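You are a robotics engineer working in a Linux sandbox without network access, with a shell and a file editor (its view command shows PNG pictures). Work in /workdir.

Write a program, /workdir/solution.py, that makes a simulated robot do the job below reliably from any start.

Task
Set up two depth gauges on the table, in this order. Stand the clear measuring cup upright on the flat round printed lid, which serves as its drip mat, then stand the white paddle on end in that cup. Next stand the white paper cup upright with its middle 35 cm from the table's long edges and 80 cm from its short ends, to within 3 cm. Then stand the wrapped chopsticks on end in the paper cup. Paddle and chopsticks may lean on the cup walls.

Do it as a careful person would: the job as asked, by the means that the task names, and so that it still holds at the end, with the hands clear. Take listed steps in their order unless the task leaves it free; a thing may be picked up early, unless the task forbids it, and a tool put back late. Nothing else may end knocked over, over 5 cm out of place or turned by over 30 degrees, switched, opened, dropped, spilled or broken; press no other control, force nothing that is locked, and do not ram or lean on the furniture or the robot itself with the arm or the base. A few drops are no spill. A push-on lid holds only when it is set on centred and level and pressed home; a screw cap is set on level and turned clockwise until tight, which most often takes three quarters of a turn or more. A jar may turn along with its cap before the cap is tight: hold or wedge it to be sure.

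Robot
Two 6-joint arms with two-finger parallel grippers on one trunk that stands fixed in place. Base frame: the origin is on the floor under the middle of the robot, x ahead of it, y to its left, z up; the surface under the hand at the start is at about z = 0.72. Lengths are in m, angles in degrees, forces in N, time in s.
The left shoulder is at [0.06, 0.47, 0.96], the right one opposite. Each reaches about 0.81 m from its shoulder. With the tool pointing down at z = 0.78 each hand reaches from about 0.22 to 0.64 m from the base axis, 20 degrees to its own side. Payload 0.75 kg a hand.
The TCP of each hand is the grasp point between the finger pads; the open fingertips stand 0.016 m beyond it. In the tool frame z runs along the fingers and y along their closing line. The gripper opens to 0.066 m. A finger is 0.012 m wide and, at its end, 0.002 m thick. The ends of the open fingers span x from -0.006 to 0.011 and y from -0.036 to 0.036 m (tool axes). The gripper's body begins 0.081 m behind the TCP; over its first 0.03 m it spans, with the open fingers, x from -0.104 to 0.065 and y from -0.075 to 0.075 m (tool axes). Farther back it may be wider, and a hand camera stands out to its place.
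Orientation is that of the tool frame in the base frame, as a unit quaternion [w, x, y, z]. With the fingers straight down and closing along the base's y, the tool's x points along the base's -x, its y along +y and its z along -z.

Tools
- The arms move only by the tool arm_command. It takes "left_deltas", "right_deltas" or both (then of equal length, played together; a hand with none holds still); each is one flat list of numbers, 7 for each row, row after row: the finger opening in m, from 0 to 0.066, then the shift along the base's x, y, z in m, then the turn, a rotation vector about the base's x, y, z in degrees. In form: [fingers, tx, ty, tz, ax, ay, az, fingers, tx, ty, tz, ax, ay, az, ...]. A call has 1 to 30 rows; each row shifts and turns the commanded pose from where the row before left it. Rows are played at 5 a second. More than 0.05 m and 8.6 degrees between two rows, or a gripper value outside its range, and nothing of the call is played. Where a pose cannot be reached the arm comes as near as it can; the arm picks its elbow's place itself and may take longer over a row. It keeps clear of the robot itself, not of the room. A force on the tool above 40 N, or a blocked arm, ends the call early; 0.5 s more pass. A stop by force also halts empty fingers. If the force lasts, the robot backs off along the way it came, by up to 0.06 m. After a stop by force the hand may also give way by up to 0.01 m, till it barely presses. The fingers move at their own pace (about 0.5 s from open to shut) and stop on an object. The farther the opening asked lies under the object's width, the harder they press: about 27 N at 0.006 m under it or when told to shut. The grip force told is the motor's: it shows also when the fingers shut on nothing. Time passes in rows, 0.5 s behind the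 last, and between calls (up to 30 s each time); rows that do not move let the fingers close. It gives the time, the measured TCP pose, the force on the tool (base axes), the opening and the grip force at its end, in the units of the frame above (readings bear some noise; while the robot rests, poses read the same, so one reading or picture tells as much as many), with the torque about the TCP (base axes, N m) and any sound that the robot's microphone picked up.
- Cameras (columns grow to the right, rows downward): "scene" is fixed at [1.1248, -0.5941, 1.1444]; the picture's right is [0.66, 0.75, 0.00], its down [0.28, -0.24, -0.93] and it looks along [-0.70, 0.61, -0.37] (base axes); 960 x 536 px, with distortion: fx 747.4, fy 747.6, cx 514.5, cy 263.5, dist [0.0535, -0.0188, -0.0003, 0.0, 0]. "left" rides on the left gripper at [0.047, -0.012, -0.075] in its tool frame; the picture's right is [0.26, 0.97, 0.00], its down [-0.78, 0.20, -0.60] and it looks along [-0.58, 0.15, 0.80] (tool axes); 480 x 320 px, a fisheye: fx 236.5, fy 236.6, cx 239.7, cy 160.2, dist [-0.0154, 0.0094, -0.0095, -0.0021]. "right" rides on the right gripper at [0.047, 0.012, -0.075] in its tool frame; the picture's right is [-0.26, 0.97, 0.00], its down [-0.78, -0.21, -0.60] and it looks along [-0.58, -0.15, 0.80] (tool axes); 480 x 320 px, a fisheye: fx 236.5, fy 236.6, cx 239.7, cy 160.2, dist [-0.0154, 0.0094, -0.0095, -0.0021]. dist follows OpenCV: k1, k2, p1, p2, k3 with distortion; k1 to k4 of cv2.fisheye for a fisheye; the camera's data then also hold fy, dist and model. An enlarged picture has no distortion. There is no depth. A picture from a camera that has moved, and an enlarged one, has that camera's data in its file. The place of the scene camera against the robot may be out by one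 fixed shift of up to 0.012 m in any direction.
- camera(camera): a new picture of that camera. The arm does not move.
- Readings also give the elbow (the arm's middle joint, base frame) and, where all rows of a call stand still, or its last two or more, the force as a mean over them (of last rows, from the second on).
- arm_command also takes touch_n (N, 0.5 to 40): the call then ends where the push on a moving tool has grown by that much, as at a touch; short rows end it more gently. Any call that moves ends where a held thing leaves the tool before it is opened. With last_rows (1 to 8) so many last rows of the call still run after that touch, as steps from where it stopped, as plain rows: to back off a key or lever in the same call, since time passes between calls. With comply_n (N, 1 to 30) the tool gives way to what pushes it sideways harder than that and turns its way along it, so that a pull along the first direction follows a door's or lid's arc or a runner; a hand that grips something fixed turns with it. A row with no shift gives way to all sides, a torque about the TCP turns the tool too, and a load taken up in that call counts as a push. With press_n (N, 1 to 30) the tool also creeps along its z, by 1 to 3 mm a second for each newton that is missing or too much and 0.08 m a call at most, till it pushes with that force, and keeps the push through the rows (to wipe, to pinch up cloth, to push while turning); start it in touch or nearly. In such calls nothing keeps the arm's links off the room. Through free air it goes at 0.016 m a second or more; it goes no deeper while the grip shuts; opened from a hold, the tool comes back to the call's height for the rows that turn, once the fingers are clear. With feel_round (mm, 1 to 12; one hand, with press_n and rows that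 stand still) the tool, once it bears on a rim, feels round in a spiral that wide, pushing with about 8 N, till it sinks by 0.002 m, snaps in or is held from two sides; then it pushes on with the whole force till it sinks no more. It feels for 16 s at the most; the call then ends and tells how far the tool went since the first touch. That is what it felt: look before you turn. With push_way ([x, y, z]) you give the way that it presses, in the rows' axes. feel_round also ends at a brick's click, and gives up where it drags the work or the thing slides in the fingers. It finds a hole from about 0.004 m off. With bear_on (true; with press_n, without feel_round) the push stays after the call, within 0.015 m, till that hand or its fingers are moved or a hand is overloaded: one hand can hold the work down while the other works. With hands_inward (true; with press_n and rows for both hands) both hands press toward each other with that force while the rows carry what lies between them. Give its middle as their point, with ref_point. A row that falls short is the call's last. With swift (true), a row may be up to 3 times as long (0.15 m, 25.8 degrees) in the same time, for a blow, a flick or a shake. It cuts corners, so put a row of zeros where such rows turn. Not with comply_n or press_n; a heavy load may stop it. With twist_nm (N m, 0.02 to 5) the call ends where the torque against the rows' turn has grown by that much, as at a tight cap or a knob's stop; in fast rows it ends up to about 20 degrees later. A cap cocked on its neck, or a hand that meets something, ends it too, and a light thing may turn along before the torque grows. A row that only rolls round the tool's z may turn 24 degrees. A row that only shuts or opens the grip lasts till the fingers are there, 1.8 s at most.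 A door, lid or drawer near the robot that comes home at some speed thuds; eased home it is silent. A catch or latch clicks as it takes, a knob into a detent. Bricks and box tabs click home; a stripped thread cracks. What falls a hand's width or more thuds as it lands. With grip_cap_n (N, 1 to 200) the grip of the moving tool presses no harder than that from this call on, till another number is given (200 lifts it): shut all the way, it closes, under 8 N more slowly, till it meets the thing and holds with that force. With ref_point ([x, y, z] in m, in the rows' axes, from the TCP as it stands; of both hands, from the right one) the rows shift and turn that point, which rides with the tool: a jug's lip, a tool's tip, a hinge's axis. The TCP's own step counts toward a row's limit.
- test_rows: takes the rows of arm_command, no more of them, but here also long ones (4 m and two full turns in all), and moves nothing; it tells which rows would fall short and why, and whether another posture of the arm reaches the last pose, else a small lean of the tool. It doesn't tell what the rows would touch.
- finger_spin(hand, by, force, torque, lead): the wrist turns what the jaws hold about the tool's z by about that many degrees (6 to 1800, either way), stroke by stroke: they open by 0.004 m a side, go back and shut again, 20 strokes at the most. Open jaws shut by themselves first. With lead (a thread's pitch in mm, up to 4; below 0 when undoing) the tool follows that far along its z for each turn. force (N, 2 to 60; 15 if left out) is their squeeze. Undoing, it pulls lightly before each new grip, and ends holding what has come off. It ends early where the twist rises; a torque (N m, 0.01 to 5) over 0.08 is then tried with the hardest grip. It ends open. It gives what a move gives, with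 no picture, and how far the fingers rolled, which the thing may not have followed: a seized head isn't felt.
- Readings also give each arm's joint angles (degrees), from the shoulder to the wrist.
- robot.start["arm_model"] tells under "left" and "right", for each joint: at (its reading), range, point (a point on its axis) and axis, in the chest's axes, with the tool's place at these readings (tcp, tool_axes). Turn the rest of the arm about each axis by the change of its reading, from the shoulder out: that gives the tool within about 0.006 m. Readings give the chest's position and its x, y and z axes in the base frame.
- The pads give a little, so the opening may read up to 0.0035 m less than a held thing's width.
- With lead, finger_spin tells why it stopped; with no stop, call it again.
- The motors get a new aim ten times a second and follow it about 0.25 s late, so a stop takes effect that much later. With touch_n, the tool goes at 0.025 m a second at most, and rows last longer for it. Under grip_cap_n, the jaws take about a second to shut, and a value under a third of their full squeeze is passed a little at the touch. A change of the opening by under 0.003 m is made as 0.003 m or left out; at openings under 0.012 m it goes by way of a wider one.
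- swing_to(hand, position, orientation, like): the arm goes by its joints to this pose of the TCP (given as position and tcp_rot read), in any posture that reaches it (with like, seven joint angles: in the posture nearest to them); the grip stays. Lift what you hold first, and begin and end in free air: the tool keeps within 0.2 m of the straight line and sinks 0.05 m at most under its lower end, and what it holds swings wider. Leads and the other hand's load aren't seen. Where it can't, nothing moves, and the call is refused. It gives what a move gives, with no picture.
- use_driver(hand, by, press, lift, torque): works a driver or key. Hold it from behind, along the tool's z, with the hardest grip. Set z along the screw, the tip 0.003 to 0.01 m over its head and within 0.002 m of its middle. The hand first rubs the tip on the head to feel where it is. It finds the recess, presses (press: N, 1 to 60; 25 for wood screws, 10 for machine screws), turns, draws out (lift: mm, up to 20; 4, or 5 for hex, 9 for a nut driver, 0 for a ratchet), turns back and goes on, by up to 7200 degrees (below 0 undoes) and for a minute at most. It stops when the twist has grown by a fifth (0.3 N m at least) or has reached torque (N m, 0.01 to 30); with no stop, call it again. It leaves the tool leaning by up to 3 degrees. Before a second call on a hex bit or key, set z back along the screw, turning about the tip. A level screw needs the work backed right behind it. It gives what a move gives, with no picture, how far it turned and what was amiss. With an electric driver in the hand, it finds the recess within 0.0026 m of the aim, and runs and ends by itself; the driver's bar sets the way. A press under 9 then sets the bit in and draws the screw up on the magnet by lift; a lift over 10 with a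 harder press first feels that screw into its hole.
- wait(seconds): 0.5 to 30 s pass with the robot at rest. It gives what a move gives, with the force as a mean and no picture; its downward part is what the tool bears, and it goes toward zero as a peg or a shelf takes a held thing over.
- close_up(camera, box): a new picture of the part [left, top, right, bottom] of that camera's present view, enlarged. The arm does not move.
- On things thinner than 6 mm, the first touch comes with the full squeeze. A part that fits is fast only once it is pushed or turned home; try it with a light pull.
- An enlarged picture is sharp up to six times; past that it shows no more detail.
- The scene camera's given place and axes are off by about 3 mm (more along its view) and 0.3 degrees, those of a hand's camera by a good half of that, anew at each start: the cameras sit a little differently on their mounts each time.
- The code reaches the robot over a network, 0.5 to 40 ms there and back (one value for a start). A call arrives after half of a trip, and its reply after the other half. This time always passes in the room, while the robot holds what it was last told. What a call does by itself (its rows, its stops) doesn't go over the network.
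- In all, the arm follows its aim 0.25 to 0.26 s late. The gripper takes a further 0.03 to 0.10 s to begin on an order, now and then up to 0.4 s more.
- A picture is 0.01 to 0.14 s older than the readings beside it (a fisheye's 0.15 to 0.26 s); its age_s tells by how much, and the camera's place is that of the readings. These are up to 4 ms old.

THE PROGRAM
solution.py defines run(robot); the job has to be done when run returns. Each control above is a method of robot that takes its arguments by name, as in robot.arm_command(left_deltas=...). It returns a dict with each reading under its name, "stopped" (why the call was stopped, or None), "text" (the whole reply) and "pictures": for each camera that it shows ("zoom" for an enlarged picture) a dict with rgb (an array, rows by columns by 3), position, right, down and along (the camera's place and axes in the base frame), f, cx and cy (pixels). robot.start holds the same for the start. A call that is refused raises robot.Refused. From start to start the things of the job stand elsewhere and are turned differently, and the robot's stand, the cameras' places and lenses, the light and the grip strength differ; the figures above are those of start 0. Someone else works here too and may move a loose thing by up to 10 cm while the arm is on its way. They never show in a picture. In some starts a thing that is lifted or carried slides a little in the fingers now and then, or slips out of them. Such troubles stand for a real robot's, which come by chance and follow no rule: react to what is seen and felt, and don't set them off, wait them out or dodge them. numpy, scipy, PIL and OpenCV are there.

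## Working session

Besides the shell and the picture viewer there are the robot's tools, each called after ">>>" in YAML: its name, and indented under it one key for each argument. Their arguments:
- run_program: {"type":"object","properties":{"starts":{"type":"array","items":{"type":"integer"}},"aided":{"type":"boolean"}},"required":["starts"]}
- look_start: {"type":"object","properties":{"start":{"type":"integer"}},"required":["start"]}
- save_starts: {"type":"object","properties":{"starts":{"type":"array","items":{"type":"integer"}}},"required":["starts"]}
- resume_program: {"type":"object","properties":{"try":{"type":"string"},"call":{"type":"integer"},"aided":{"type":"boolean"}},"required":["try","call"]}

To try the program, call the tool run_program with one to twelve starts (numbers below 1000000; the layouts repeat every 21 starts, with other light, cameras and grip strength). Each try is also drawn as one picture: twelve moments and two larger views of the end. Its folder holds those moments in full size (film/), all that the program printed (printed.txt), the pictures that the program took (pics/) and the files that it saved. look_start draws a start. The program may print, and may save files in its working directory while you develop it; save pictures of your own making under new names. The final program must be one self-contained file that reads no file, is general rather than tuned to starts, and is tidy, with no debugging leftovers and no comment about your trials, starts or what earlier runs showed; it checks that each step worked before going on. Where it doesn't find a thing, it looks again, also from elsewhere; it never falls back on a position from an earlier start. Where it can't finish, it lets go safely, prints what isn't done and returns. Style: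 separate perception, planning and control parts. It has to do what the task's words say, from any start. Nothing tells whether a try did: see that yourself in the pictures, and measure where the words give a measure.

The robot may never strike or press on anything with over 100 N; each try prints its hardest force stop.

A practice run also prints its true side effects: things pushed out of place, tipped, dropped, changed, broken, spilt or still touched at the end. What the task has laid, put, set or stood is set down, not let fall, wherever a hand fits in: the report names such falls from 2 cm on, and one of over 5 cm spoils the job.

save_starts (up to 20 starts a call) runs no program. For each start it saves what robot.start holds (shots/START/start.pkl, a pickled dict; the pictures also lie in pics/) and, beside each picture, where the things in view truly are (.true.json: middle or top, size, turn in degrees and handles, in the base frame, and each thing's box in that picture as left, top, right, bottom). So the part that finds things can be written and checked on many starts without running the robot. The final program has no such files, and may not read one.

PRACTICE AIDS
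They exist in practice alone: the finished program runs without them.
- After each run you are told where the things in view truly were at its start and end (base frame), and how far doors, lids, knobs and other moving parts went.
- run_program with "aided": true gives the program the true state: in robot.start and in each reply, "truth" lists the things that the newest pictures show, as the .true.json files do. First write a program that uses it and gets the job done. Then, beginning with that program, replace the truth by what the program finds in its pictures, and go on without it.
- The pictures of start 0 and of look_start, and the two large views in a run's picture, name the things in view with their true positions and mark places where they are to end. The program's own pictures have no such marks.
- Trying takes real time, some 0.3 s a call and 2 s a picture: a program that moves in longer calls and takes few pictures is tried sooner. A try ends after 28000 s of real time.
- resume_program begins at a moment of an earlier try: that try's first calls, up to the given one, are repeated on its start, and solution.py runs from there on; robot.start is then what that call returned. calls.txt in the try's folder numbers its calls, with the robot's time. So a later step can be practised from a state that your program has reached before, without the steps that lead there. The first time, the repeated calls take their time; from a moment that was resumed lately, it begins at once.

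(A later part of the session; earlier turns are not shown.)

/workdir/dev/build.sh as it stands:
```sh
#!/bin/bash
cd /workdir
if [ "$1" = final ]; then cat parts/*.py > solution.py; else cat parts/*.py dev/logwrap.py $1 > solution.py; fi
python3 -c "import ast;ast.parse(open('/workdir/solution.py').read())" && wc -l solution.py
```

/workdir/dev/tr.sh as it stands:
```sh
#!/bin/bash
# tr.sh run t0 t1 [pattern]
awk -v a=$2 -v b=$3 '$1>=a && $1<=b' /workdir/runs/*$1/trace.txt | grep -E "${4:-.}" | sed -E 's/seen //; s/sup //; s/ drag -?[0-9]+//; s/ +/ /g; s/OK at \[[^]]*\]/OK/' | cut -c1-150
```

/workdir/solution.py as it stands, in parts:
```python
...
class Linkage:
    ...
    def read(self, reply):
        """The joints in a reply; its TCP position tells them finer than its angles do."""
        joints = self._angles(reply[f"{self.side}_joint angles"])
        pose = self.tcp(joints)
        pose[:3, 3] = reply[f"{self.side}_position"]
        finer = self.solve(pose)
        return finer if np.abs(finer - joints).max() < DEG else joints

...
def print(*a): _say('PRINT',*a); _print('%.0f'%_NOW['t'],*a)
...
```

View /workdir/runs/020_start208/film.png

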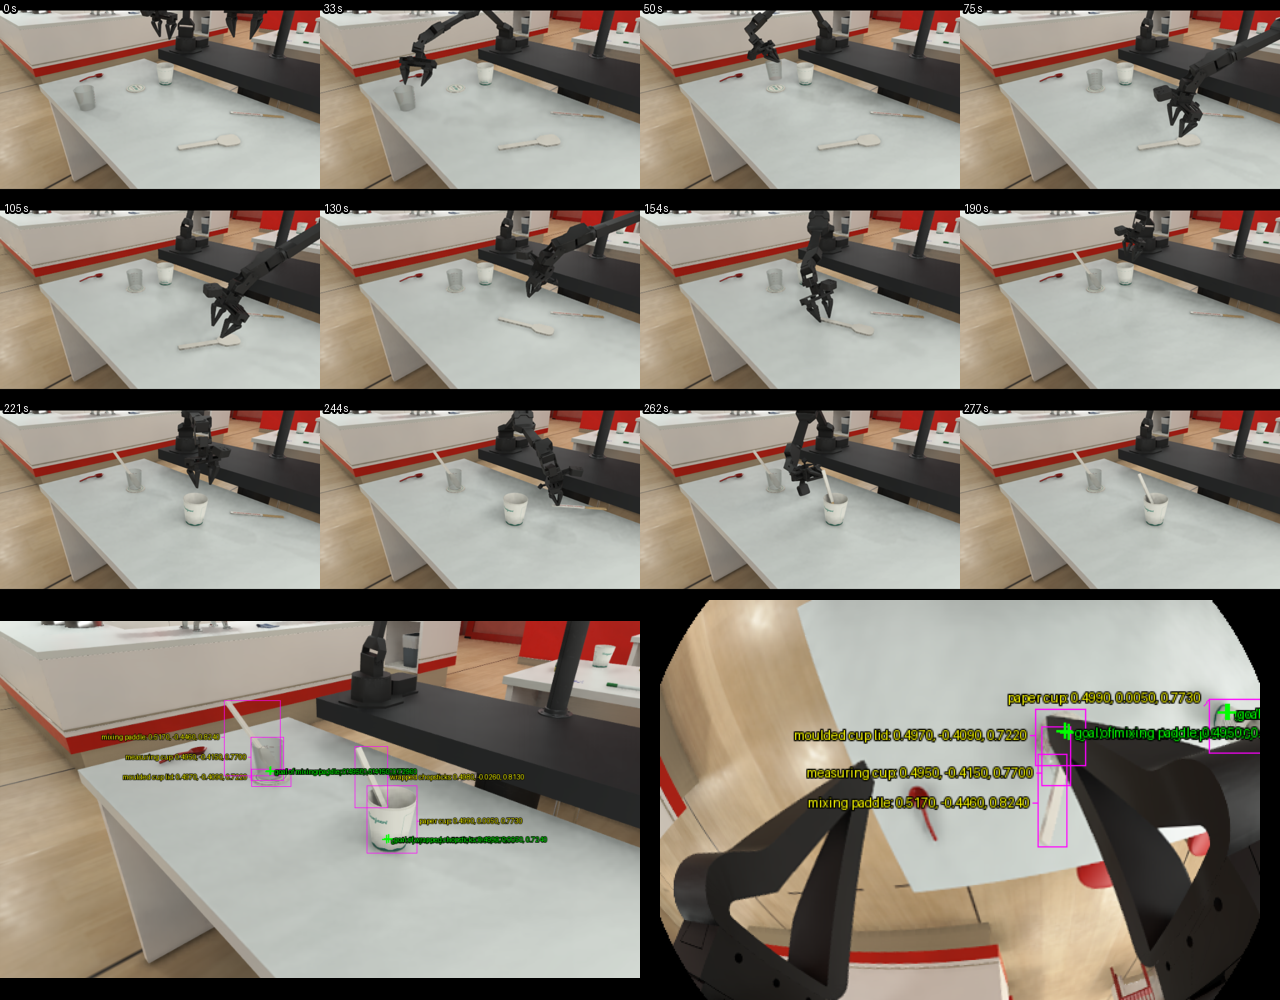

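```bash
cd /workdir && for s in 205 207 210; do echo == $s; grep -n -B7 -A12 "PRINT" runs/020_start$s/trace.txt | grep -v " move " | cut -c1-150 | head -24; done; grep -h '!!!' runs/020_*/trace.txt | cut -c1-200
```

```text
== 205
38-  54.6 #34 PICK
40-  64.9 #36    fit19 rw table  seen 0.36 sup 0.93 sur 0 tint 0.00 [0 -0 -1 -0 -0 0] OK at [0.498 0.149 0.720] sd [6 5]
41-  64.9 #36    fit20 rw measur seen 0.71 sup 0.06 sur 5 tint 1.00 [-24 -3 0 0 0 0]
42-  64.9 #37    fit21 rz measur seen 0.95 sup 0.04 sur 6 tint 1.00 [-0 -27 0 0 0 -0]
43-  64.9 #38    fit22 sw measur seen 0.87 sup 0.23 sur 5 tint 1.00 [-1 -15 -0 -0 -0 -0]
44-  64.9 #39    fit23 sz measur seen 0.85 sup 0.25 sur 5 tint 1.00 [-2 -16 -0 -0 -0 -0]
45:  64.9 #39 PRINT Setback: lost sight of the measuring cup.
46-  64.9 #39 FREE_HANDS
48-  70.5 #40 LOCATE
49-  70.5 #41    fit24 sw paper  seen 1.00 sup 0.88 sur 1 tint 0.12 [2 0 1 0 0 0] OK at [0.463 -0.271 0.771]
50-  70.5 #41    fit25 sw lid    seen 0.97 sup 1.00 sur 0 tint 0.58 [-0 0 0 -0 0 -0] OK at [0.523 -0.134 0.722]
51-  70.5 #41    fit26 sw measur seen 1.00 sup 0.21 sur 2 tint 1.00 [1 -9 0 -0 -0 -0]
52-  70.5 #42    fit27 sz measur seen 0.88 sup 0.18 sur 7 tint 1.00 [-8 -17 0 -0 -0 -0]
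53-  70.5 #42    fit28 sw paddle seen 1.00 sup 0.93 sur 0 tint 1.00 [0 -0 -0 0 0 -0] OK at [0.649 0.254 0.724] yaw 107 elev 0.0
54-  70.5 #42    fit29 sw chopst seen 1.00 sup 0.92 sur 0 tint 0.67 [1 -0 0 0 0 1] OK at [0.443 0.357 0.722] yaw -158 elev 0.0
55-  70.5 #43    fit30 sw measur seen 0.88 sup 0.19 sur 7 tint 1.00 [-8 -17 0 -0 -0 -0]
56-  70.5 #44    fit31 sz measur seen 0.88 sup 0.18 sur 7 tint 1.00 [-8 -17 0 -0 -0 -0]
57-  70.5 #45    fit32 sz measur seen 0.82 sup 0.91 sur 4 tint 1.00 [6 1 7 0 -0 0] OK at [0.520 -0.413 0.768]
== 207
38-  54.5 #34 PICK
40-  66.5 #36    fit19 rw table  seen 0.45 sup 1.00 sur 0 tint 0.00 [2 0 3 0 -0 0] OK at [0.500 -0.001 0.720] sd [6 5]
41-  66.5 #36    fit20 rw measur seen 0.57 sup 0.20 sur 1 tint 1.00 [-9 -6 1 -0 -0 0]
42-  66.5 #37    fit21 rz measur seen 0.90 sup 0.18 sur 1 tint 1.00 [-1 7 -2 0 -0 -0]
43-  66.5 #38    fit22 sw measur seen 0.95 sup 0.26 sur 8 tint 1.00 [-12 15 0 0 -0 0]
44-  66.5 #39    fit23 sz measur seen 0.94 sup 0.25 sur 8 tint 1.00 [-19 5 0 -0 -0 0]
45:  66.5 #39 PRINT Setback: lost sight of the measuring cup.
46-  66.5 #39 FREE_HANDS
49-  74.7 #41 LOCATE
50-  74.7 #42    fit24 sw paper  seen 1.00 sup 0.86 sur 0 tint 1.00 [-1 0 -0 -0 0 -0] OK at [0.324 -0.369 0.772]
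51-  74.7 #42    fit25 sw lid    seen 1.00 sup 0.97 sur 0 tint 0.29 [-2 1 0 0 0 0] OK at [0.673 -0.291 0.722]
52-  74.7 #42    fit26 sw measur seen 1.00 sup 0.24 sur 7 tint 1.00 [-12 15 0 -0 -0 0]
53-  74.7 #43    fit27 sz measur seen 0.98 sup 0.22 sur 8 tint 1.00 [-19 5 0 -0 -0 0]
54-  74.7 #43    fit28 sw paddle seen 1.00 sup 0.92 sur 0 tint 1.00 [2 -2 -1 -0 0 -0] OK at [0.666 0.214 0.723] yaw 93 elev 0.0
55-  74.7 #43    fit29 sw chopst seen 1.00 sup 0.88 sur 0 tint 1.00 [-0 -2 -0 0 0 0] OK at [0.414 0.117 0.722] yaw 165 elev 0.0
56-  74.7 #44    fit30 sw measur seen 1.00 sup 0.24 sur 7 tint 1.00 [-12 15 0 -0 -0 0]
57-  74.7 #45    fit31 sz measur seen 0.98 sup 0.23 sur 8 tint 1.00 [-19 6 0 -0 -0 0]
--
132- 145.8 #95    fit69 lw table  seen 0.16 sup 0.34 sur 0 tint 0.00 [0 -0 0 -0 0 -0]
133- 145.8 #95    fit70 lw paddle seen 0.35 sup 0.95 sur 1 tint 1.00 [-4 -1 -2 0 3 -0] OK at [0.685 0.206 0.754] yaw 117 elev -2.7
134- 145.8 #96    fit71 sw paddle seen 0.97 sup 0.76 sur 1 tint 1.00 [2 -0 -1 1 0 -1] OK at [0.685 0.206 0.753] yaw 116 elev -2.8
135- 145.8 #96 PLACE
136- 151.5 #97 !!! stopped in row 18 (left hand): the held thing left the tool; the commanded pose is now the measured one None
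137: 151.5 #97 PRINT Setback: the paddle slipped out of the fingers.
== 210
131- 126.7 #83    fit72 rw table  seen 0.25 sup 0.95 sur 1 tint 0.00 [-2 -0 -1 0 0 -0] OK at [0.499 -0.043 0.720] sd [3 4]
132- 126.7 #83    fit73 rw chopst seen 0.70 sup 0.89 sur 3 tint 1.00 [0 1 -4 -0 0 0] OK at [0.290 0.110 0.722] yaw 165 elev 0.0
133- 126.7 #83    fit74 rw paddle seen 0.70 sup 0.05 sur 13 tint 0.00 [-44 -13 0 0 0 -5]
134- 126.7 #84    fit75 rz paddle seen 0.59 sup 0.12 sur 37 tint 0.00 [83 -14 1 -0 -0 -4]
135- 126.7 #85    fit76 sw paddle seen 1.00 sup 0.03 sur 7 tint 0.00 [4 -15 -0 -0 0 -7]
136- 126.7 #86    fit77 sz paddle seen 0.86 sup 0.05 sur 14 tint 0.00 [-47 6 0 0 -0 8]
137: 126.7 #86 PRINT Setback: lost sight of the paddle.
138- 126.7 #86 FREE_HANDS
140- 135.2 #87 LOCATE
141- 135.2 #88    fit78 sw paper  seen 1.00 sup 0.95 sur 0 tint 1.00 [-0 0 0 0 0 -0] OK at [0.274 -0.273 0.774]
142- 135.2 #88    fit79 sw lid    seen 0.70 sup 0.87 sur 0 tint 0.00 [-0 0 -0 -0 0 -0] OK at [0.500 -0.184 0.724]
143- 135.2 #88    fit80 sw measur seen 1.00 sup 0.92 sur 0 tint 1.00 [0 -0 -0 0 0 -0] OK at [0.501 -0.183 0.771]
144- 135.2 #88    fit81 sw paddle seen 1.00 sup 0.02 sur 7 tint 0.00 [1 -14 -0 -0 0 -7]
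145- 135.2 #89    fit82 sz paddle seen 1.00 sup 0.03 sur 7 tint 0.00 [4 -14 -0 -0 0 -7]
146- 135.2 #89    fit83 sw chopst seen 0.99 sup 0.88 sur 0 tint 1.00 [-2 -0 -0 -0 0 -1] OK at [0.290 0.110 0.722] yaw 165 elev 0.0
147- 135.2 #90    fit84 sw paddle seen 1.00 sup 0.03 sur 7 tint 0.00 [4 -14 -0 -0 0 -7]
148- 135.2 #91    fit85 sz paddle seen 1.00 sup 0.03 sur 7 tint 0.00 [4 -14 -0 -0 0 -7]
149- 135.2 #92    fit86 sz paddle seen 1.00 sup 0.93 sur 0 tint 1.00 [-0 1 -1 -0 0 -0] OK at [0.592 0.045 0.724] yaw 60 elev 0.0
 137.8 #96 !!! stopped in row 7 (right hand): the held thing left the tool; the commanded pose is now the measured one None
 100.5 #77 !!! stopped in row 5 (left hand): the held thing left the tool; the commanded pose is now the measured one None
 151.5 #97 !!! stopped in row 18 (left hand): the held thing left the tool; the commanded pose is now the measured one None
  89.8 #62 !!! stopped in row 7 (left hand): the held thing left the tool; the commanded pose is now the measured one None
 126.2 #84 !!! stopped in row 10 (left hand): the held thing left the tool; the commanded pose is now the measured one None
```

```bash
cd /workdir && dev/build.sh final && awk 'length>100{print FILENAME": "FNR}' solution.py; python3 -m pyflakes solution.py 2>&1 | head; python3 - <<'EOF'
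import ast,re,collections
src=open('/workdir/solution.py').read(); t=ast.parse(src)
words=collections.Counter(re.findall(r'[A-Za-z_]\w*',src))
defs=set()
for n in ast.walk(t):
    if isinstance(n,(ast.FunctionDef,ast.ClassDef)): defs.add(n.name)
    if isinstance(n,ast.Name) and isinstance(n.ctx,ast.Store): defs.add(n.id)
    if isinstance(n,ast.Attribute) and isinstance(n.ctx,ast.Store): defs.add(n.attr)
    if isinstance(n,ast.alias): defs.add(n.asname or n.name)
    if isinstance(n,ast.arg): defs.add(n.arg)
loads=collections.Counter()
for n in ast.walk(t):
    if isinstance(n,ast.Name) and isinstance(n.ctx,ast.Load): loads[n.id]+=1
    if isinstance(n,ast.Attribute) and isinstance(n.ctx,ast.Load): loads[n.attr]+=1
print('unused:',[d for d in defs if not loads[d]])
# per-function unused locals/args
for f in ast.walk(t):
    if isinstance(f,ast.FunctionDef):
        st={n.id for n in ast.walk(f) if isinstance(n,ast.Name) and isinstance(n.ctx,ast.Store)}|{a.arg for a in f.args.args}
        ld={n.id for n in ast.walk(f) if isinstance(n,ast.Name) and isinstance(n.ctx,ast.Load)}
        if st-ld-{'_','self'}: print(f.name,st-ld)
print('longest', sorted([(f.end_lineno-f.lineno,f.name) for f in ast.walk(t) if isinstance(f,ast.FunctionDef)])[-4:])
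EOF
grep -n -i -E "truth|debug|trial|open\(|pickle|start [0-9]|TODO|print\(" solution.py
```

```text
1673 solution.py
python3.13: No module named pyflakes
unused: ['_', '__init__']
outline {'eye'}
longest [(22, 'room'), (24, '__init__'), (24, 'route'), (37, 'scan_table')]
1463:            print(f"Not done: the {thing.name} {self.STEPS[thing].words}.")
1480:        print(f"Setback: {setback}.")
```

>>> run_program:
  starts: [212,213,214,215,216,217,218,219,220,4321,50007,777123]

```text
start 212: the program ran to its end; ended at 326 s after 226 calls; force stops 1, the hardest at 40 N; side effects: none; picture: runs/021_start212/film.png
truly, at the start (base frame, m): measuring cup middle [0.678, -0.451, 0.765], turned 57.0 degrees; moulded cup lid middle [0.471, -0.278, 0.722], turned -172.0 degrees; mixing paddle middle [0.678, 0.221, 0.724], turned -72.0 degrees; beaker top [0.678, -0.451, 0.724], turned 57.0 degrees; paper cup middle [0.331, -0.278, 0.773], turned -70.0 degrees; first drawing table top [0.45, -0.1, 0.72], turned 180.0 degrees; wrapped chopsticks middle [0.311, 0.286, 0.722], turned -64.0 degrees; line cup top [0.331, -0.278, 0.724], turned -70.0 degrees; soup spoon middle [0.604, -0.6, 0.726], turned 180.0 degrees
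truly, at the end (base frame, m): measuring cup middle [0.474, -0.279, 0.77], turned 102.0 degrees; moulded cup lid middle [0.471, -0.278, 0.722], turned -172.0 degrees; mixing paddle middle [0.5, -0.304, 0.825], turned 136.0 degrees; beaker top [0.474, -0.279, 0.729], turned 102.0 degrees; paper cup middle [0.449, -0.098, 0.773], turned -9.0 degrees; first drawing table top [0.45, -0.1, 0.72], turned 180.0 degrees; wrapped chopsticks middle [0.451, -0.067, 0.813], turned -98.0 degrees; line cup top [0.449, -0.098, 0.724], turned -9.0 degrees
Setback: lost sight of the chopsticks.

start 213: the program ran to its end; ended at 265 s after 183 calls; force stops 0; side effects: none; picture: runs/021_start213/film.png
truly, at the start (base frame, m): measuring cup middle [0.59, -0.469, 0.765], turned -179.0 degrees; moulded cup lid middle [0.663, -0.19, 0.722], turned 163.0 degrees; mixing paddle middle [0.546, 0.153, 0.724], turned -64.0 degrees; beaker top [0.59, -0.469, 0.724], turned -179.0 degrees; paper cup middle [0.265, -0.357, 0.773], turned 92.0 degrees; first drawing table top [0.5, -0.05, 0.72], turned 180.0 degrees; wrapped chopsticks middle [0.411, 0.116, 0.722], turned 89.0 degrees; line cup top [0.265, -0.357, 0.724], turned 92.0 degrees; soup spoon middle [0.555, -0.55, 0.726], turned 180.0 degrees
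truly, at the end (base frame, m): measuring cup middle [0.663, -0.192, 0.77], turned 171.0 degrees; moulded cup lid middle [0.663, -0.19, 0.722], turned 163.0 degrees; mixing paddle middle [0.654, -0.228, 0.824], turned 78.0 degrees; beaker top [0.663, -0.192, 0.729], turned 171.0 degrees; paper cup middle [0.502, -0.049, 0.773], turned 24.0 degrees; first drawing table top [0.5, -0.05, 0.72], turned 180.0 degrees; wrapped chopsticks middle [0.499, -0.019, 0.813], turned 97.0 degrees; line cup top [0.502, -0.049, 0.724], turned 24.0 degrees

start 214: the program ran to its end; ended at 227 s after 145 calls; force stops 0; side effects: none; picture: runs/021_start214/film.png
truly, at the start (base frame, m): measuring cup middle [0.522, -0.457, 0.765], turned -25.0 degrees; moulded cup lid middle [0.532, -0.187, 0.722], turned 44.0 degrees; mixing paddle middle [0.487, 0.085, 0.724], turned -120.0 degrees; beaker top [0.522, -0.457, 0.724], turned -25.0 degrees; paper cup middle [0.336, -0.307, 0.773], turned 99.0 degrees; first drawing table top [0.5, -0.05, 0.72], turned -180.0 degrees; wrapped chopsticks middle [0.284, 0.222, 0.722], turned 10.0 degrees; line cup top [0.336, -0.307, 0.724], turned 99.0 degrees; soup spoon middle [0.505, -0.55, 0.726], turned 180.0 degrees
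truly, at the end (base frame, m): measuring cup middle [0.532, -0.186, 0.77], turned -2.0 degrees; moulded cup lid middle [0.533, -0.186, 0.722], turned 44.0 degrees; mixing paddle middle [0.501, -0.167, 0.825], turned -31.0 degrees; beaker top [0.532, -0.186, 0.729], turned -2.0 degrees; paper cup middle [0.501, -0.045, 0.773], turned -76.0 degrees; first drawing table top [0.5, -0.05, 0.72], turned -180.0 degrees; wrapped chopsticks middle [0.498, -0.015, 0.813], turned 93.0 degrees; line cup top [0.501, -0.045, 0.724], turned -76.0 degrees; soup spoon middle [0.505, -0.55, 0.726], turned 180.0 degrees
Setback: there is no clear way for the right hand.

start 215: the program ran to its end; ended at 280 s after 192 calls; force stops 0; side effects: none; picture: runs/021_start215/film.png
truly, at the start (base frame, m): measuring cup middle [0.475, -0.308, 0.765], turned 118.0 degrees; moulded cup lid middle [0.429, -0.149, 0.722], turned -172.0 degrees; mixing paddle middle [0.583, 0.153, 0.724], turned 159.0 degrees; beaker top [0.475, -0.308, 0.724], turned 118.0 degrees; paper cup middle [0.293, -0.37, 0.773], turned 90.0 degrees; first drawing table top [0.55, -0.05, 0.72], turned -180.0 degrees; wrapped chopsticks middle [0.336, 0.146, 0.722], turned 118.0 degrees; line cup top [0.293, -0.37, 0.724], turned 90.0 degrees; soup spoon middle [0.512, -0.55, 0.726], turned 180.0 degrees
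truly, at the end (base frame, m): measuring cup middle [0.428, -0.146, 0.77], turned 159.0 degrees; moulded cup lid middle [0.427, -0.15, 0.722], turned -172.0 degrees; mixing paddle middle [0.396, -0.128, 0.824], turned -30.0 degrees; beaker top [0.428, -0.146, 0.729], turned 159.0 degrees; paper cup middle [0.552, -0.054, 0.773], turned 8.0 degrees; first drawing table top [0.55, -0.05, 0.72], turned -180.0 degrees; wrapped chopsticks middle [0.548, -0.023, 0.813], turned -82.0 degrees; line cup top [0.552, -0.054, 0.724], turned 8.0 degrees; soup spoon middle [0.512, -0.55, 0.726], turned 180.0 degrees
Setback: lost sight of the measuring cup.

start 216: the program ran to its end; ended at 301 s after 204 calls; force stops 0; side effects: none; picture: runs/021_start216/film.png
truly, at the start (base frame, m): measuring cup middle [0.442, -0.348, 0.765], turned -21.0 degrees; moulded cup lid middle [0.536, -0.175, 0.722], turned -115.0 degrees; mixing paddle middle [0.577, 0.274, 0.724], turned -132.0 degrees; beaker top [0.442, -0.348, 0.724], turned -21.0 degrees; paper cup middle [0.259, -0.239, 0.773], turned 89.0 degrees; first drawing table top [0.5, -0.05, 0.72], turned 180.0 degrees; wrapped chopsticks middle [0.319, 0.211, 0.722], turned -61.0 degrees; line cup top [0.259, -0.239, 0.724], turned 89.0 degrees; soup spoon middle [0.464, -0.55, 0.726], turned 180.0 degrees
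truly, at the end (base frame, m): measuring cup middle [0.54, -0.177, 0.77], turned -42.0 degrees; moulded cup lid middle [0.537, -0.177, 0.722], turned -115.0 degrees; mixing paddle middle [0.572, -0.196, 0.824], turned 150.0 degrees; beaker top [0.54, -0.177, 0.729], turned -42.0 degrees; paper cup middle [0.498, -0.047, 0.773], turned -1.0 degrees; first drawing table top [0.5, -0.05, 0.72], turned 180.0 degrees; wrapped chopsticks middle [0.47, -0.037, 0.813], turned -17.0 degrees; line cup top [0.498, -0.047, 0.724], turned -1.0 degrees; soup spoon middle [0.464, -0.55, 0.726], turned 180.0 degrees
Setback: the chopsticks slipped out of the fingers.

start 217: the program ran to its end; ended at 318 s after 215 calls; force stops 0; side effects: none; picture: runs/021_start217/film.png
truly, at the start (base frame, m): measuring cup middle [0.651, -0.198, 0.765], turned 114.0 degrees; moulded cup lid middle [0.473, -0.207, 0.722], turned 97.0 degrees; mixing paddle middle [0.7, 0.246, 0.724], turned 49.0 degrees; beaker top [0.651, -0.198, 0.724], turned 114.0 degrees; paper cup middle [0.327, -0.308, 0.773], turned -175.0 degrees; wrapped chopsticks middle [0.448, 0.303, 0.722], turned 39.0 degrees; line cup top [0.327, -0.308, 0.724], turned -175.0 degrees; soup spoon middle [0.544, -0.55, 0.726], turned 180.0 degrees
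truly, at the end (base frame, m): measuring cup middle [0.47, -0.203, 0.77], turned 110.0 degrees; moulded cup lid middle [0.475, -0.206, 0.722], turned 97.0 degrees; mixing paddle middle [0.44, -0.183, 0.825], turned -33.0 degrees; beaker top [0.47, -0.203, 0.729], turned 110.0 degrees; paper cup middle [0.605, -0.051, 0.773], turned -70.0 degrees; first drawing table top [0.6, -0.05, 0.72], turned -180.0 degrees; wrapped chopsticks middle [0.592, -0.024, 0.813], turned -65.0 degrees; line cup top [0.605, -0.051, 0.724], turned -70.0 degrees; soup spoon middle [0.544, -0.55, 0.726], turned 180.0 degrees
Setback: the right hand does not reach there.
Setback: this grasp can't bring the paper cup to the table.
Setback: this grasp can't bring the paper cup to the table.
Setback: the chopsticks slipped out of the fingers.

start 218: the program ran to its end; ended at 273 s after 180 calls; force stops 0; side effects: none; picture: runs/021_start218/film.png
truly, at the start (base frame, m): measuring cup middle [0.641, -0.374, 0.765], turned -171.0 degrees; moulded cup lid middle [0.692, -0.175, 0.722], turned 143.0 degrees; mixing paddle middle [0.616, 0.09, 0.724], turned -99.0 degrees; beaker top [0.641, -0.374, 0.724], turned -171.0 degrees; paper cup middle [0.412, -0.284, 0.773], turned -14.0 degrees; first drawing table top [0.55, 0.0, 0.72], turned 180.0 degrees; wrapped chopsticks middle [0.385, 0.263, 0.722], turned -46.0 degrees; line cup top [0.412, -0.284, 0.724], turned -14.0 degrees; soup spoon middle [0.655, -0.589, 0.726], turned 180.0 degrees
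truly, at the end (base frame, m): measuring cup middle [0.691, -0.178, 0.77], turned -103.0 degrees; moulded cup lid middle [0.692, -0.175, 0.722], turned 143.0 degrees; mixing paddle middle [0.674, -0.211, 0.824], turned 62.0 degrees; beaker top [0.691, -0.178, 0.729], turned -103.0 degrees; paper cup middle [0.551, 0.0, 0.773], turned 76.0 degrees; first drawing table top [0.55, 0.0, 0.72], turned 180.0 degrees; wrapped chopsticks middle [0.58, -0.009, 0.813], turned 164.0 degrees; line cup top [0.551, 0.0, 0.724], turned 76.0 degrees

start 219: the program ran to its end; ended at 275 s after 177 calls; force stops 0; side effects: none; picture: runs/021_start219/film.png
truly, at the start (base frame, m): measuring cup middle [0.693, -0.469, 0.765], turned 8.0 degrees; moulded cup lid middle [0.685, -0.231, 0.722], turned -156.0 degrees; mixing paddle middle [0.555, 0.137, 0.724], turned 70.0 degrees; beaker top [0.693, -0.469, 0.724], turned 8.0 degrees; paper cup middle [0.299, -0.287, 0.773], turned -94.0 degrees; first drawing table top [0.55, -0.1, 0.72], turned -180.0 degrees; wrapped chopsticks middle [0.278, 0.268, 0.722], turned 86.0 degrees; line cup top [0.299, -0.287, 0.724], turned -94.0 degrees
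truly, at the end (base frame, m): measuring cup middle [0.686, -0.231, 0.77], turned 11.0 degrees; moulded cup lid middle [0.685, -0.231, 0.722], turned -156.0 degrees; mixing paddle middle [0.671, -0.265, 0.824], turned 67.0 degrees; beaker top [0.686, -0.231, 0.729], turned 11.0 degrees; paper cup middle [0.56, -0.107, 0.773], turned -176.0 degrees; first drawing table top [0.55, -0.1, 0.72], turned -180.0 degrees; wrapped chopsticks middle [0.552, -0.077, 0.813], turned 103.0 degrees; line cup top [0.56, -0.107, 0.724], turned -176.0 degrees
Setback: the right hand does not reach there.

start 220: the program ran to its end; ended at 326 s after 221 calls; force stops 0; side effects: none; picture: runs/021_start220/film.png
truly, at the start (base frame, m): measuring cup middle [0.666, -0.506, 0.765], turned -25.0 degrees; moulded cup lid middle [0.577, -0.312, 0.722], turned 132.0 degrees; mixing paddle middle [0.532, 0.204, 0.724], turned -169.0 degrees; beaker top [0.666, -0.506, 0.724], turned -25.0 degrees; paper cup middle [0.409, -0.263, 0.773], turned 44.0 degrees; first drawing table top [0.5, -0.15, 0.72], turned 180.0 degrees; wrapped chopsticks middle [0.296, 0.011, 0.722], turned -159.0 degrees; line cup top [0.409, -0.263, 0.724], turned 44.0 degrees
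truly, at the end (base frame, m): measuring cup middle [0.583, -0.315, 0.77], turned 15.0 degrees; moulded cup lid middle [0.577, -0.313, 0.722], turned 132.0 degrees; mixing paddle middle [0.611, -0.338, 0.824], turned 141.0 degrees; beaker top [0.583, -0.315, 0.729], turned 15.0 degrees; paper cup middle [0.499, -0.148, 0.773], turned 67.0 degrees; first drawing table top [0.5, -0.15, 0.72], turned 180.0 degrees; wrapped chopsticks middle [0.471, -0.134, 0.813], turned -26.0 degrees; line cup top [0.499, -0.148, 0.724], turned 67.0 degrees
Setback: the paddle slipped out of the fingers.

start 4321: the program ran to its end; ended at 347 s after 230 calls; force stops 0; side effects: none; picture: runs/021_start4321/film.png
truly, at the start (base frame, m): measuring cup middle [0.574, -0.339, 0.765], turned -99.0 degrees; moulded cup lid middle [0.514, -0.136, 0.722], turned -146.0 degrees; mixing paddle middle [0.639, 0.251, 0.724], turned 107.0 degrees; beaker top [0.574, -0.339, 0.724], turned -99.0 degrees; paper cup middle [0.457, -0.275, 0.773], turned 17.0 degrees; first drawing table top [0.5, 0.15, 0.72], turned 180.0 degrees; wrapped chopsticks middle [0.433, 0.354, 0.722], turned -159.0 degrees; line cup top [0.457, -0.275, 0.724], turned 17.0 degrees
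truly, at the end (base frame, m): measuring cup middle [0.519, -0.135, 0.77], turned -115.0 degrees; moulded cup lid middle [0.514, -0.136, 0.722], turned -146.0 degrees; mixing paddle middle [0.556, -0.133, 0.824], turned -176.0 degrees; beaker top [0.519, -0.135, 0.729], turned -115.0 degrees; paper cup middle [0.498, 0.148, 0.773], turned 84.0 degrees; first drawing table top [0.5, 0.15, 0.72], turned 180.0 degrees; wrapped chopsticks middle [0.527, 0.157, 0.813], turned -161.0 degrees; line cup top [0.498, 0.148, 0.724], turned 84.0 degrees
Setback: lost sight of the measuring cup.

start 50007: the program ran to its end; ended at 303 s after 208 calls; force stops 0; side effects: none; picture: runs/021_start50007/film.png
truly, at the start (base frame, m): measuring cup middle [0.442, -0.348, 0.765], turned -21.0 degrees; moulded cup lid middle [0.536, -0.175, 0.722], turned -115.0 degrees; mixing paddle middle [0.577, 0.274, 0.724], turned -132.0 degrees; beaker top [0.442, -0.348, 0.724], turned -21.0 degrees; paper cup middle [0.259, -0.239, 0.773], turned 89.0 degrees; first drawing table top [0.5, -0.05, 0.72], turned 180.0 degrees; wrapped chopsticks middle [0.319, 0.211, 0.722], turned -61.0 degrees; line cup top [0.259, -0.239, 0.724], turned 89.0 degrees; soup spoon middle [0.464, -0.55, 0.726], turned 180.0 degrees
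truly, at the end (base frame, m): measuring cup middle [0.54, -0.173, 0.77], turned -27.0 degrees; moulded cup lid middle [0.536, -0.175, 0.722], turned -115.0 degrees; mixing paddle middle [0.572, -0.19, 0.825], turned 151.0 degrees; beaker top [0.54, -0.173, 0.729], turned -27.0 degrees; paper cup middle [0.498, -0.048, 0.773], turned -14.0 degrees; first drawing table top [0.5, -0.05, 0.72], turned 180.0 degrees; wrapped chopsticks middle [0.497, -0.017, 0.813], turned -87.0 degrees; line cup top [0.498, -0.048, 0.724], turned -14.0 degrees; soup spoon middle [0.464, -0.55, 0.726], turned 180.0 degrees

start 777123: the program ran to its end; ended at 264 s after 177 calls; force stops 0; side effects: none; picture: runs/021_start777123/film.png
truly, at the start (base frame, m): measuring cup middle [0.683, -0.497, 0.765], turned -125.0 degrees; moulded cup lid middle [0.683, -0.296, 0.722], turned 36.0 degrees; mixing paddle middle [0.677, 0.211, 0.724], turned 93.0 degrees; beaker top [0.683, -0.497, 0.724], turned -125.0 degrees; paper cup middle [0.333, -0.372, 0.773], turned -117.0 degrees; first drawing table top [0.5, 0.0, 0.72], turned -180.0 degrees; wrapped chopsticks middle [0.425, 0.118, 0.722], turned 164.0 degrees; line cup top [0.333, -0.372, 0.724], turned -117.0 degrees; soup spoon middle [0.605, -0.685, 0.726], turned 180.0 degrees
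truly, at the end (base frame, m): measuring cup middle [0.687, -0.294, 0.77], turned -112.0 degrees; moulded cup lid middle [0.683, -0.296, 0.722], turned 35.0 degrees; mixing paddle middle [0.655, -0.275, 0.824], turned -31.0 degrees; beaker top [0.687, -0.294, 0.729], turned -112.0 degrees; paper cup middle [0.5, 0.006, 0.773], turned -178.0 degrees; first drawing table top [0.5, 0.0, 0.72], turned -180.0 degrees; wrapped chopsticks middle [0.514, -0.021, 0.813], turned -63.0 degrees; line cup top [0.5, 0.006, 0.724], turned -178.0 degrees
```

```bash
cd /workdir && cp solution.py /workdir/dev/solution_021.py && ls runs/021_start212 runs/021_start212/pics | head -30; head -5 runs/021_start212/calls.txt | cut -c1-250; grep -n -i "stop" runs/021_start212/calls.txt | cut -c1-300
```

```text
runs/021_start212:
calls.txt
film
film.png
pics
printed.txt
solution.py

runs/021_start212/pics:
000_left.json
000_left.png
000_right.json
000_right.png
000_scene.json
000_scene.png
004_left.json
004_left.png
006_right.json
006_right.png
009_left.json
009_left.png
011_right.json
011_right.png
014_left.json
014_left.png
016_right.json
016_right.png
017_scene.json
017_scene.png
018_zoom.json
1 1.8 s arm_command
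2 5.8 s arm_command
3 5.8 s camera
4 9.0 s arm_command
5 9.0 s camera
```

View /workdir/runs/021_start212/film.png

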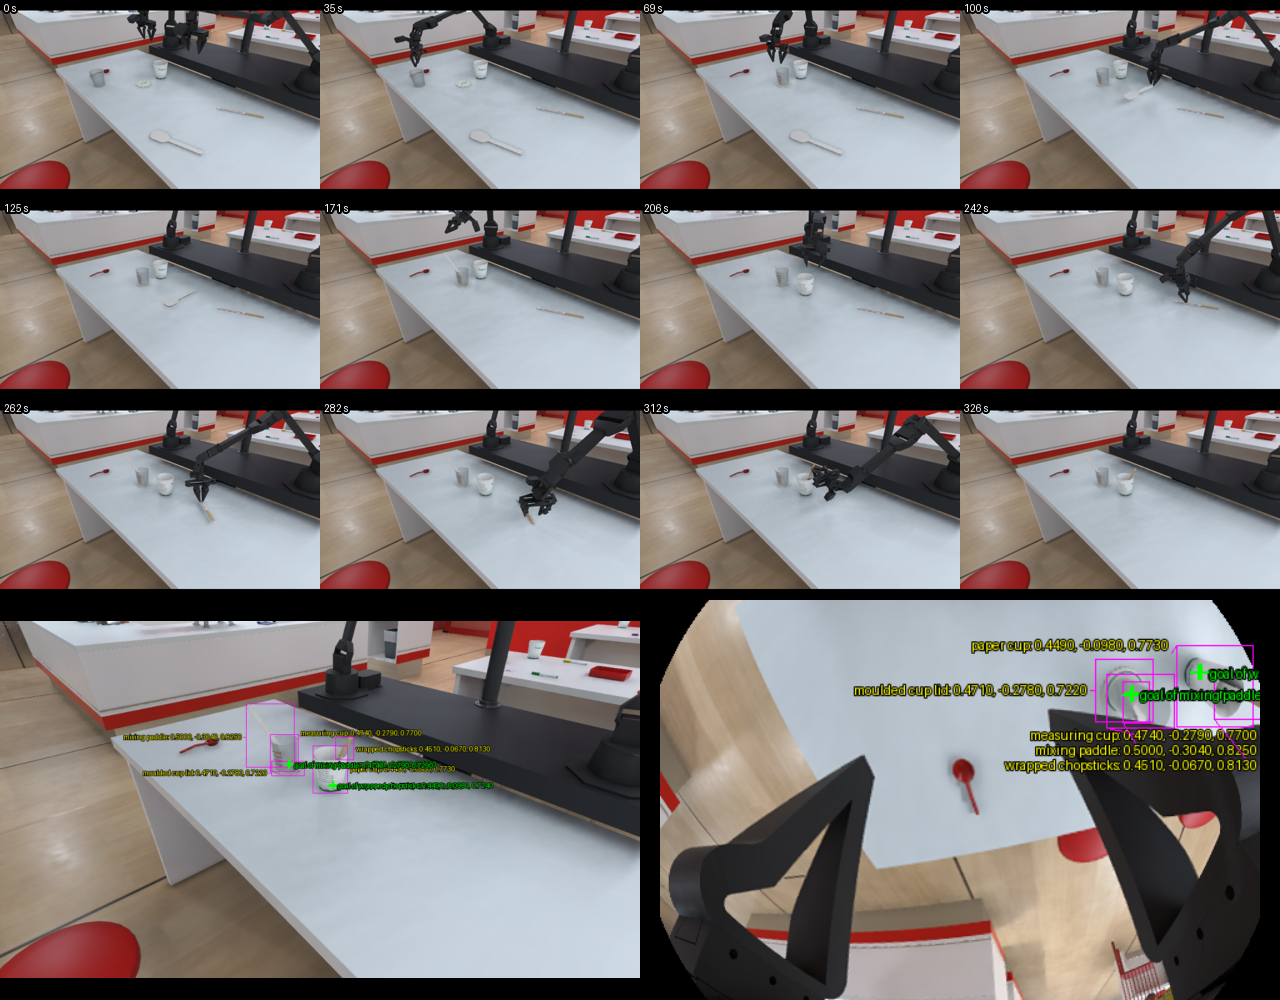

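```bash
cd /workdir && dev/build.sh
```

```text
1755 solution.py
```

>>> run_program:
  starts: [212,214,217,219]
  aided: true

```text
start 212: the program ran to its end; ended at 267 s after 177 calls; force stops 1, the hardest at 40 N; side effects: none; picture: runs/022_start212/film.png
truly, at the start (base frame, m): measuring cup middle [0.678, -0.451, 0.765], turned 57.0 degrees; moulded cup lid middle [0.471, -0.278, 0.722], turned -172.0 degrees; mixing paddle middle [0.678, 0.221, 0.724], turned -72.0 degrees; beaker top [0.678, -0.451, 0.724], turned 57.0 degrees; paper cup middle [0.331, -0.278, 0.773], turned -70.0 degrees; first drawing table top [0.45, -0.1, 0.72], turned 180.0 degrees; wrapped chopsticks middle [0.311, 0.286, 0.722], turned -64.0 degrees; line cup top [0.331, -0.278, 0.724], turned -70.0 degrees; soup spoon middle [0.604, -0.6, 0.726], turned 180.0 degrees
truly, at the end (base frame, m): measuring cup middle [0.473, -0.279, 0.77], turned 106.0 degrees; moulded cup lid middle [0.473, -0.28, 0.722], turned -171.0 degrees; mixing paddle middle [0.496, -0.308, 0.824], turned 128.0 degrees; beaker top [0.473, -0.279, 0.729], turned 106.0 degrees; paper cup middle [0.451, -0.098, 0.773], turned -14.0 degrees; first drawing table top [0.45, -0.1, 0.72], turned 180.0 degrees; wrapped chopsticks middle [0.452, -0.067, 0.813], turned 83.0 degrees; line cup top [0.451, -0.098, 0.724], turned -14.0 degrees

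start 214: the program ran to its end; ended at 247 s after 157 calls; force stops 0; side effects: none; picture: runs/022_start214/film.png
truly, at the start (base frame, m): measuring cup middle [0.522, -0.457, 0.765], turned -25.0 degrees; moulded cup lid middle [0.532, -0.187, 0.722], turned 44.0 degrees; mixing paddle middle [0.487, 0.085, 0.724], turned -120.0 degrees; beaker top [0.522, -0.457, 0.724], turned -25.0 degrees; paper cup middle [0.336, -0.307, 0.773], turned 99.0 degrees; first drawing table top [0.5, -0.05, 0.72], turned -180.0 degrees; wrapped chopsticks middle [0.284, 0.222, 0.722], turned 10.0 degrees; line cup top [0.336, -0.307, 0.724], turned 99.0 degrees; soup spoon middle [0.505, -0.55, 0.726], turned 180.0 degrees
truly, at the end (base frame, m): measuring cup middle [0.532, -0.185, 0.77], turned -2.0 degrees; moulded cup lid middle [0.533, -0.187, 0.722], turned 44.0 degrees; mixing paddle middle [0.501, -0.165, 0.825], turned -33.0 degrees; beaker top [0.532, -0.185, 0.729], turned -2.0 degrees; paper cup middle [0.503, -0.048, 0.773], turned -178.0 degrees; first drawing table top [0.5, -0.05, 0.72], turned -180.0 degrees; wrapped chopsticks middle [0.499, -0.018, 0.813], turned 92.0 degrees; line cup top [0.503, -0.048, 0.724], turned -178.0 degrees; soup spoon middle [0.505, -0.55, 0.726], turned 180.0 degrees
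135 Setback: lost sight of the paper cup.

start 217: the program ran to its end; ended at 125 s after 83 calls; force stops 0; side effects: none; picture: runs/022_start217/film.png
truly, at the start (base frame, m): measuring cup middle [0.651, -0.198, 0.765], turned 114.0 degrees; moulded cup lid middle [0.473, -0.207, 0.722], turned 97.0 degrees; mixing paddle middle [0.7, 0.246, 0.724], turned 49.0 degrees; beaker top [0.651, -0.198, 0.724], turned 114.0 degrees; paper cup middle [0.327, -0.308, 0.773], turned -175.0 degrees; wrapped chopsticks middle [0.448, 0.303, 0.722], turned 39.0 degrees; line cup top [0.327, -0.308, 0.724], turned -175.0 degrees; soup spoon middle [0.544, -0.55, 0.726], turned 180.0 degrees
truly, at the end (base frame, m): measuring cup middle [0.474, -0.206, 0.77], turned 73.0 degrees; moulded cup lid middle [0.473, -0.207, 0.722], turned 97.0 degrees; mixing paddle middle [0.776, 0.229, 0.724], turned 50.0 degrees; beaker top [0.474, -0.206, 0.729], turned 73.0 degrees; paper cup middle [0.327, -0.308, 0.773], turned -175.0 degrees; first drawing table top [0.6, -0.05, 0.72], turned -180.0 degrees; wrapped chopsticks middle [0.448, 0.303, 0.722], turned 39.0 degrees; line cup top [0.327, -0.308, 0.724], turned -175.0 degrees; soup spoon middle [0.544, -0.55, 0.726], turned 180.0 degrees
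79 Setback: lost sight of the paddle.
107 Setback: the left hand does not reach there.
116 Setback: neither hand can bring the paddle to its place.
116 Setback: neither hand can bring the paddle to its place.
116 Setback: neither hand can bring the paddle to its place.
116 Setback: neither hand can bring the paddle to its place.
116 Setback: neither hand can bring the paddle to its place.
116 Setback: neither hand can bring the paddle to its place.
116 Setback: neither hand can bring the paddle to its place.
116 Not done: the paddle on end in the measuring cup.
116 Not done: the paper cup upright in the middle of the table.
116 Not done: the chopsticks on end in the paper cup.

start 219: the program ran to its end; ended at 274 s after 173 calls; force stops 0; side effects: none; picture: runs/022_start219/film.png
truly, at the start (base frame, m): measuring cup middle [0.693, -0.469, 0.765], turned 8.0 degrees; moulded cup lid middle [0.685, -0.231, 0.722], turned -156.0 degrees; mixing paddle middle [0.555, 0.137, 0.724], turned 70.0 degrees; beaker top [0.693, -0.469, 0.724], turned 8.0 degrees; paper cup middle [0.299, -0.287, 0.773], turned -94.0 degrees; first drawing table top [0.55, -0.1, 0.72], turned -180.0 degrees; wrapped chopsticks middle [0.278, 0.268, 0.722], turned 86.0 degrees; line cup top [0.299, -0.287, 0.724], turned -94.0 degrees
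truly, at the end (base frame, m): measuring cup middle [0.685, -0.234, 0.77], turned 23.0 degrees; moulded cup lid middle [0.685, -0.231, 0.722], turned -156.0 degrees; mixing paddle middle [0.67, -0.267, 0.825], turned 66.0 degrees; beaker top [0.685, -0.234, 0.729], turned 23.0 degrees; paper cup middle [0.558, -0.11, 0.773], turned -175.0 degrees; first drawing table top [0.55, -0.1, 0.72], turned -180.0 degrees; wrapped chopsticks middle [0.548, -0.08, 0.813], turned 103.0 degrees; line cup top [0.558, -0.11, 0.724], turned -175.0 degrees
112 Setback: the right hand does not reach there.
```

```bash
cd /workdir && dev/tr.sh 022_start217 79 117 | grep -v -E "fit[0-9]+ .. (table|paper|lid|measur|chopst)" | cut -c1-190 | head -50; tail -4 runs/022_start217/trace.txt
```

```text
 86.3 #57 move l to [0.320 0.550 1.100] q [17 -13 94 -4 101 16] off [7.5 -3.9 14.7] 1.6deg F [12 2 6] w 0.0661
 86.3 #57 LOCATE
 86.3 #58 fit51 sw paddle 1.00 0.24 sur 23 tint 0.00 [-15 -32 -0 0 0 -1]
 86.3 #59 fit52 sz paddle 0.98 0.18 sur 22 tint 0.00 [-0 -33 -0 0 -0 -1]
 86.3 #60 fit54 sw paddle 1.00 0.24 sur 23 tint 0.00 [-16 -32 -0 0 0 -1]
 86.3 #61 fit55 sz paddle 0.97 0.19 sur 21 tint 0.00 [4 -32 -0 0 0 -1]
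 86.3 #62 fit56 sz paddle 1.00 0.93 sur 0 tint 1.00 [2 2 -0 -0 0 0] OK yaw 50 elev 0.0 err [-3.3 0.2 -0.5] tilt 0.0/0
 86.3 #62 SEARCH scene ['paddle'] missing [] 3.1s
 86.3 #62 TODO ['paddle', 'paper cup', 'chopsticks']
 86.3 #62 PLAN none
 86.3 #62 DRAW_IN
 96.6 #63 move l to [0.709 0.173 0.802] q [-21 62 54 -35 20 39] off [-6.8 2.0 -18.1] 1.2deg F [-17 5 7] w 0.0661
 96.6 #64 fit58 lw paddle 0.96 0.95 sur 1 tint 1.00 [9 0 -2 -0 -0 0] OK yaw 50 elev 0.0 err [-1.4 2.2 -0.8] tilt 0.0/0
 96.6 #65 fit59 sw paddle 1.00 0.96 sur 0 tint 1.00 [-0 -0 0 -0 -0 -0] OK yaw 50 elev 0.0 err [-1.3 2.2 -0.9] tilt 0.0/0
 99.8 #66 move l to [0.711 0.175 0.767] q [-21 66 49 -35 19 39] off [-1.4 0.7 -0.6] 0.2deg F [-15 4 8] w 0.0661
 99.8 #67 fit61 lw paddle 0.99 0.97 sur 1 tint 1.00 [1 -1 1 -0 -0 0] OK yaw 50 elev 0.0 err [-1.2 1.8 -0.8] tilt 0.0/0
 99.8 #68 fit62 sw paddle 1.00 0.96 sur 0 tint 1.00 [-0 -0 0 0 -0 -0] OK yaw 50 elev 0.0 err [-1.3 1.7 -0.8] tilt 0.0/0
 102.7 #69 fingers l 0 -> 0.0 25.9
 104.3 #70 move l to [0.711 0.175 0.749] q [-21 69 47 -36 18 40] off [0.1 -1.2 0.9] 0.3deg F [-2 1 6] w 0.0000
 105.6 #71 move l to [0.711 0.175 0.747] q [-21 69 47 -37 18 41] off [-1.5 -1.6 -0.3] 0.1deg F [-16 3 8] w 0.0000
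 107.0 #72 move l to [0.711 0.175 0.744] q [-21 70 47 -37 18 41] off [-0.1 -0.5 1.9] 0.1deg F [-20 4 10] w 0.0000
 107.0 #72 PRINT Setback: the left hand does not reach there.
 107.0 #72 FREE_HANDS
 108.3 #73 fingers l 0.028 -> 0.028 0.0
 110.8 #74 move l to [0.712 0.174 0.806] q [-21 64 49 -30 23 33] off [-1.0 1.2 -12.5] 1.1deg F [24 -7 -11] w 0.0280
 116.5 #75 move l to [0.320 0.550 1.100] q [17 -14 92 -3 101 16] off [7.2 -2.2 28.6] 2.2deg F [12 2 6] w 0.0661
 116.5 #75 LOCATE
 116.5 #76 fit66 sw paddle 1.00 0.94 sur 0 tint 1.00 [-0 -0 0 -0 -0 0] OK yaw 50 elev 0.0 err [-1.3 1.6 -0.8] tilt 0.0/0
 116.5 #76 TODO ['paddle', 'paper cup', 'chopsticks']
 116.5 #76 PLAN none
 116.5 #76 DRAW_IN
 116.5 #76 PRINT Setback: neither hand can bring the paddle to its place.
 116.5 #76 FREE_HANDS
 116.5 #76 LOCATE
 116.5 #77 fit71 sw paddle 1.00 0.95 sur 0 tint 1.00 [-1 -0 0 0 -0 0] OK yaw 50 elev 0.0 err [-1.4 1.4 -0.8] tilt 0.0/0
 116.5 #77 TODO ['paddle', 'paper cup', 'chopsticks']
 116.5 #77 PLAN none
 116.5 #77 DRAW_IN
 116.5 #77 PRINT Setback: neither hand can bring the paddle to its place.
 116.5 #77 FREE_HANDS
 116.5 #77 LOCATE
 116.5 #78 fit76 sw paddle 1.00 0.95 sur 0 tint 1.00 [-0 -0 0 -0 -0 0] OK yaw 50 elev 0.0 err [-1.4 1.4 -0.8] tilt 0.0/0
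 116.5 #78 TODO ['paddle', 'paper cup', 'chopsticks']
 116.5 #78 PLAN none
 116.5 #78 DRAW_IN
 116.5 #78 PRINT Setback: neither hand can bring the paddle to its place.
 116.5 #78 FREE_HANDS
 116.5 #78 LOCATE
 116.5 #79 fit81 sw paddle 1.00 0.94 sur 0 tint 1.00 [-0 -0 0 -0 -0 0] OK yaw 50 elev 0.0 err [-1.4 1.3 -0.8] tilt 0.0/0
 116.5 #79 TODO ['paddle', 'paper cup', 'chopsticks']
 116.5 #83 END chopsticks at [0.445 0.308 0.721] yaw 38 elev 0.0 err [-2.7 5.2 -0.5] tilt 0.0/0
 116.5 #83 left offset [-0.6 0.2 -0.6 2.7 -0.5 0.3] base [-7.6 -2.6 -1.6] mount [-0.2 0.4 0.3 -0.1 0.0 0.0]
 116.5 #83 right offset [0.3 0.1 -0.0 -2.1 -0.6 -2.7] base [-0.2 0.6 -0.4] mount [-0.8 0.2 -0.4 0.1 -0.0 -0.0]
 116.5 #83 scene [-0.4 10.0 10.7 0.1 0.1 -0.0] cpu 37
```

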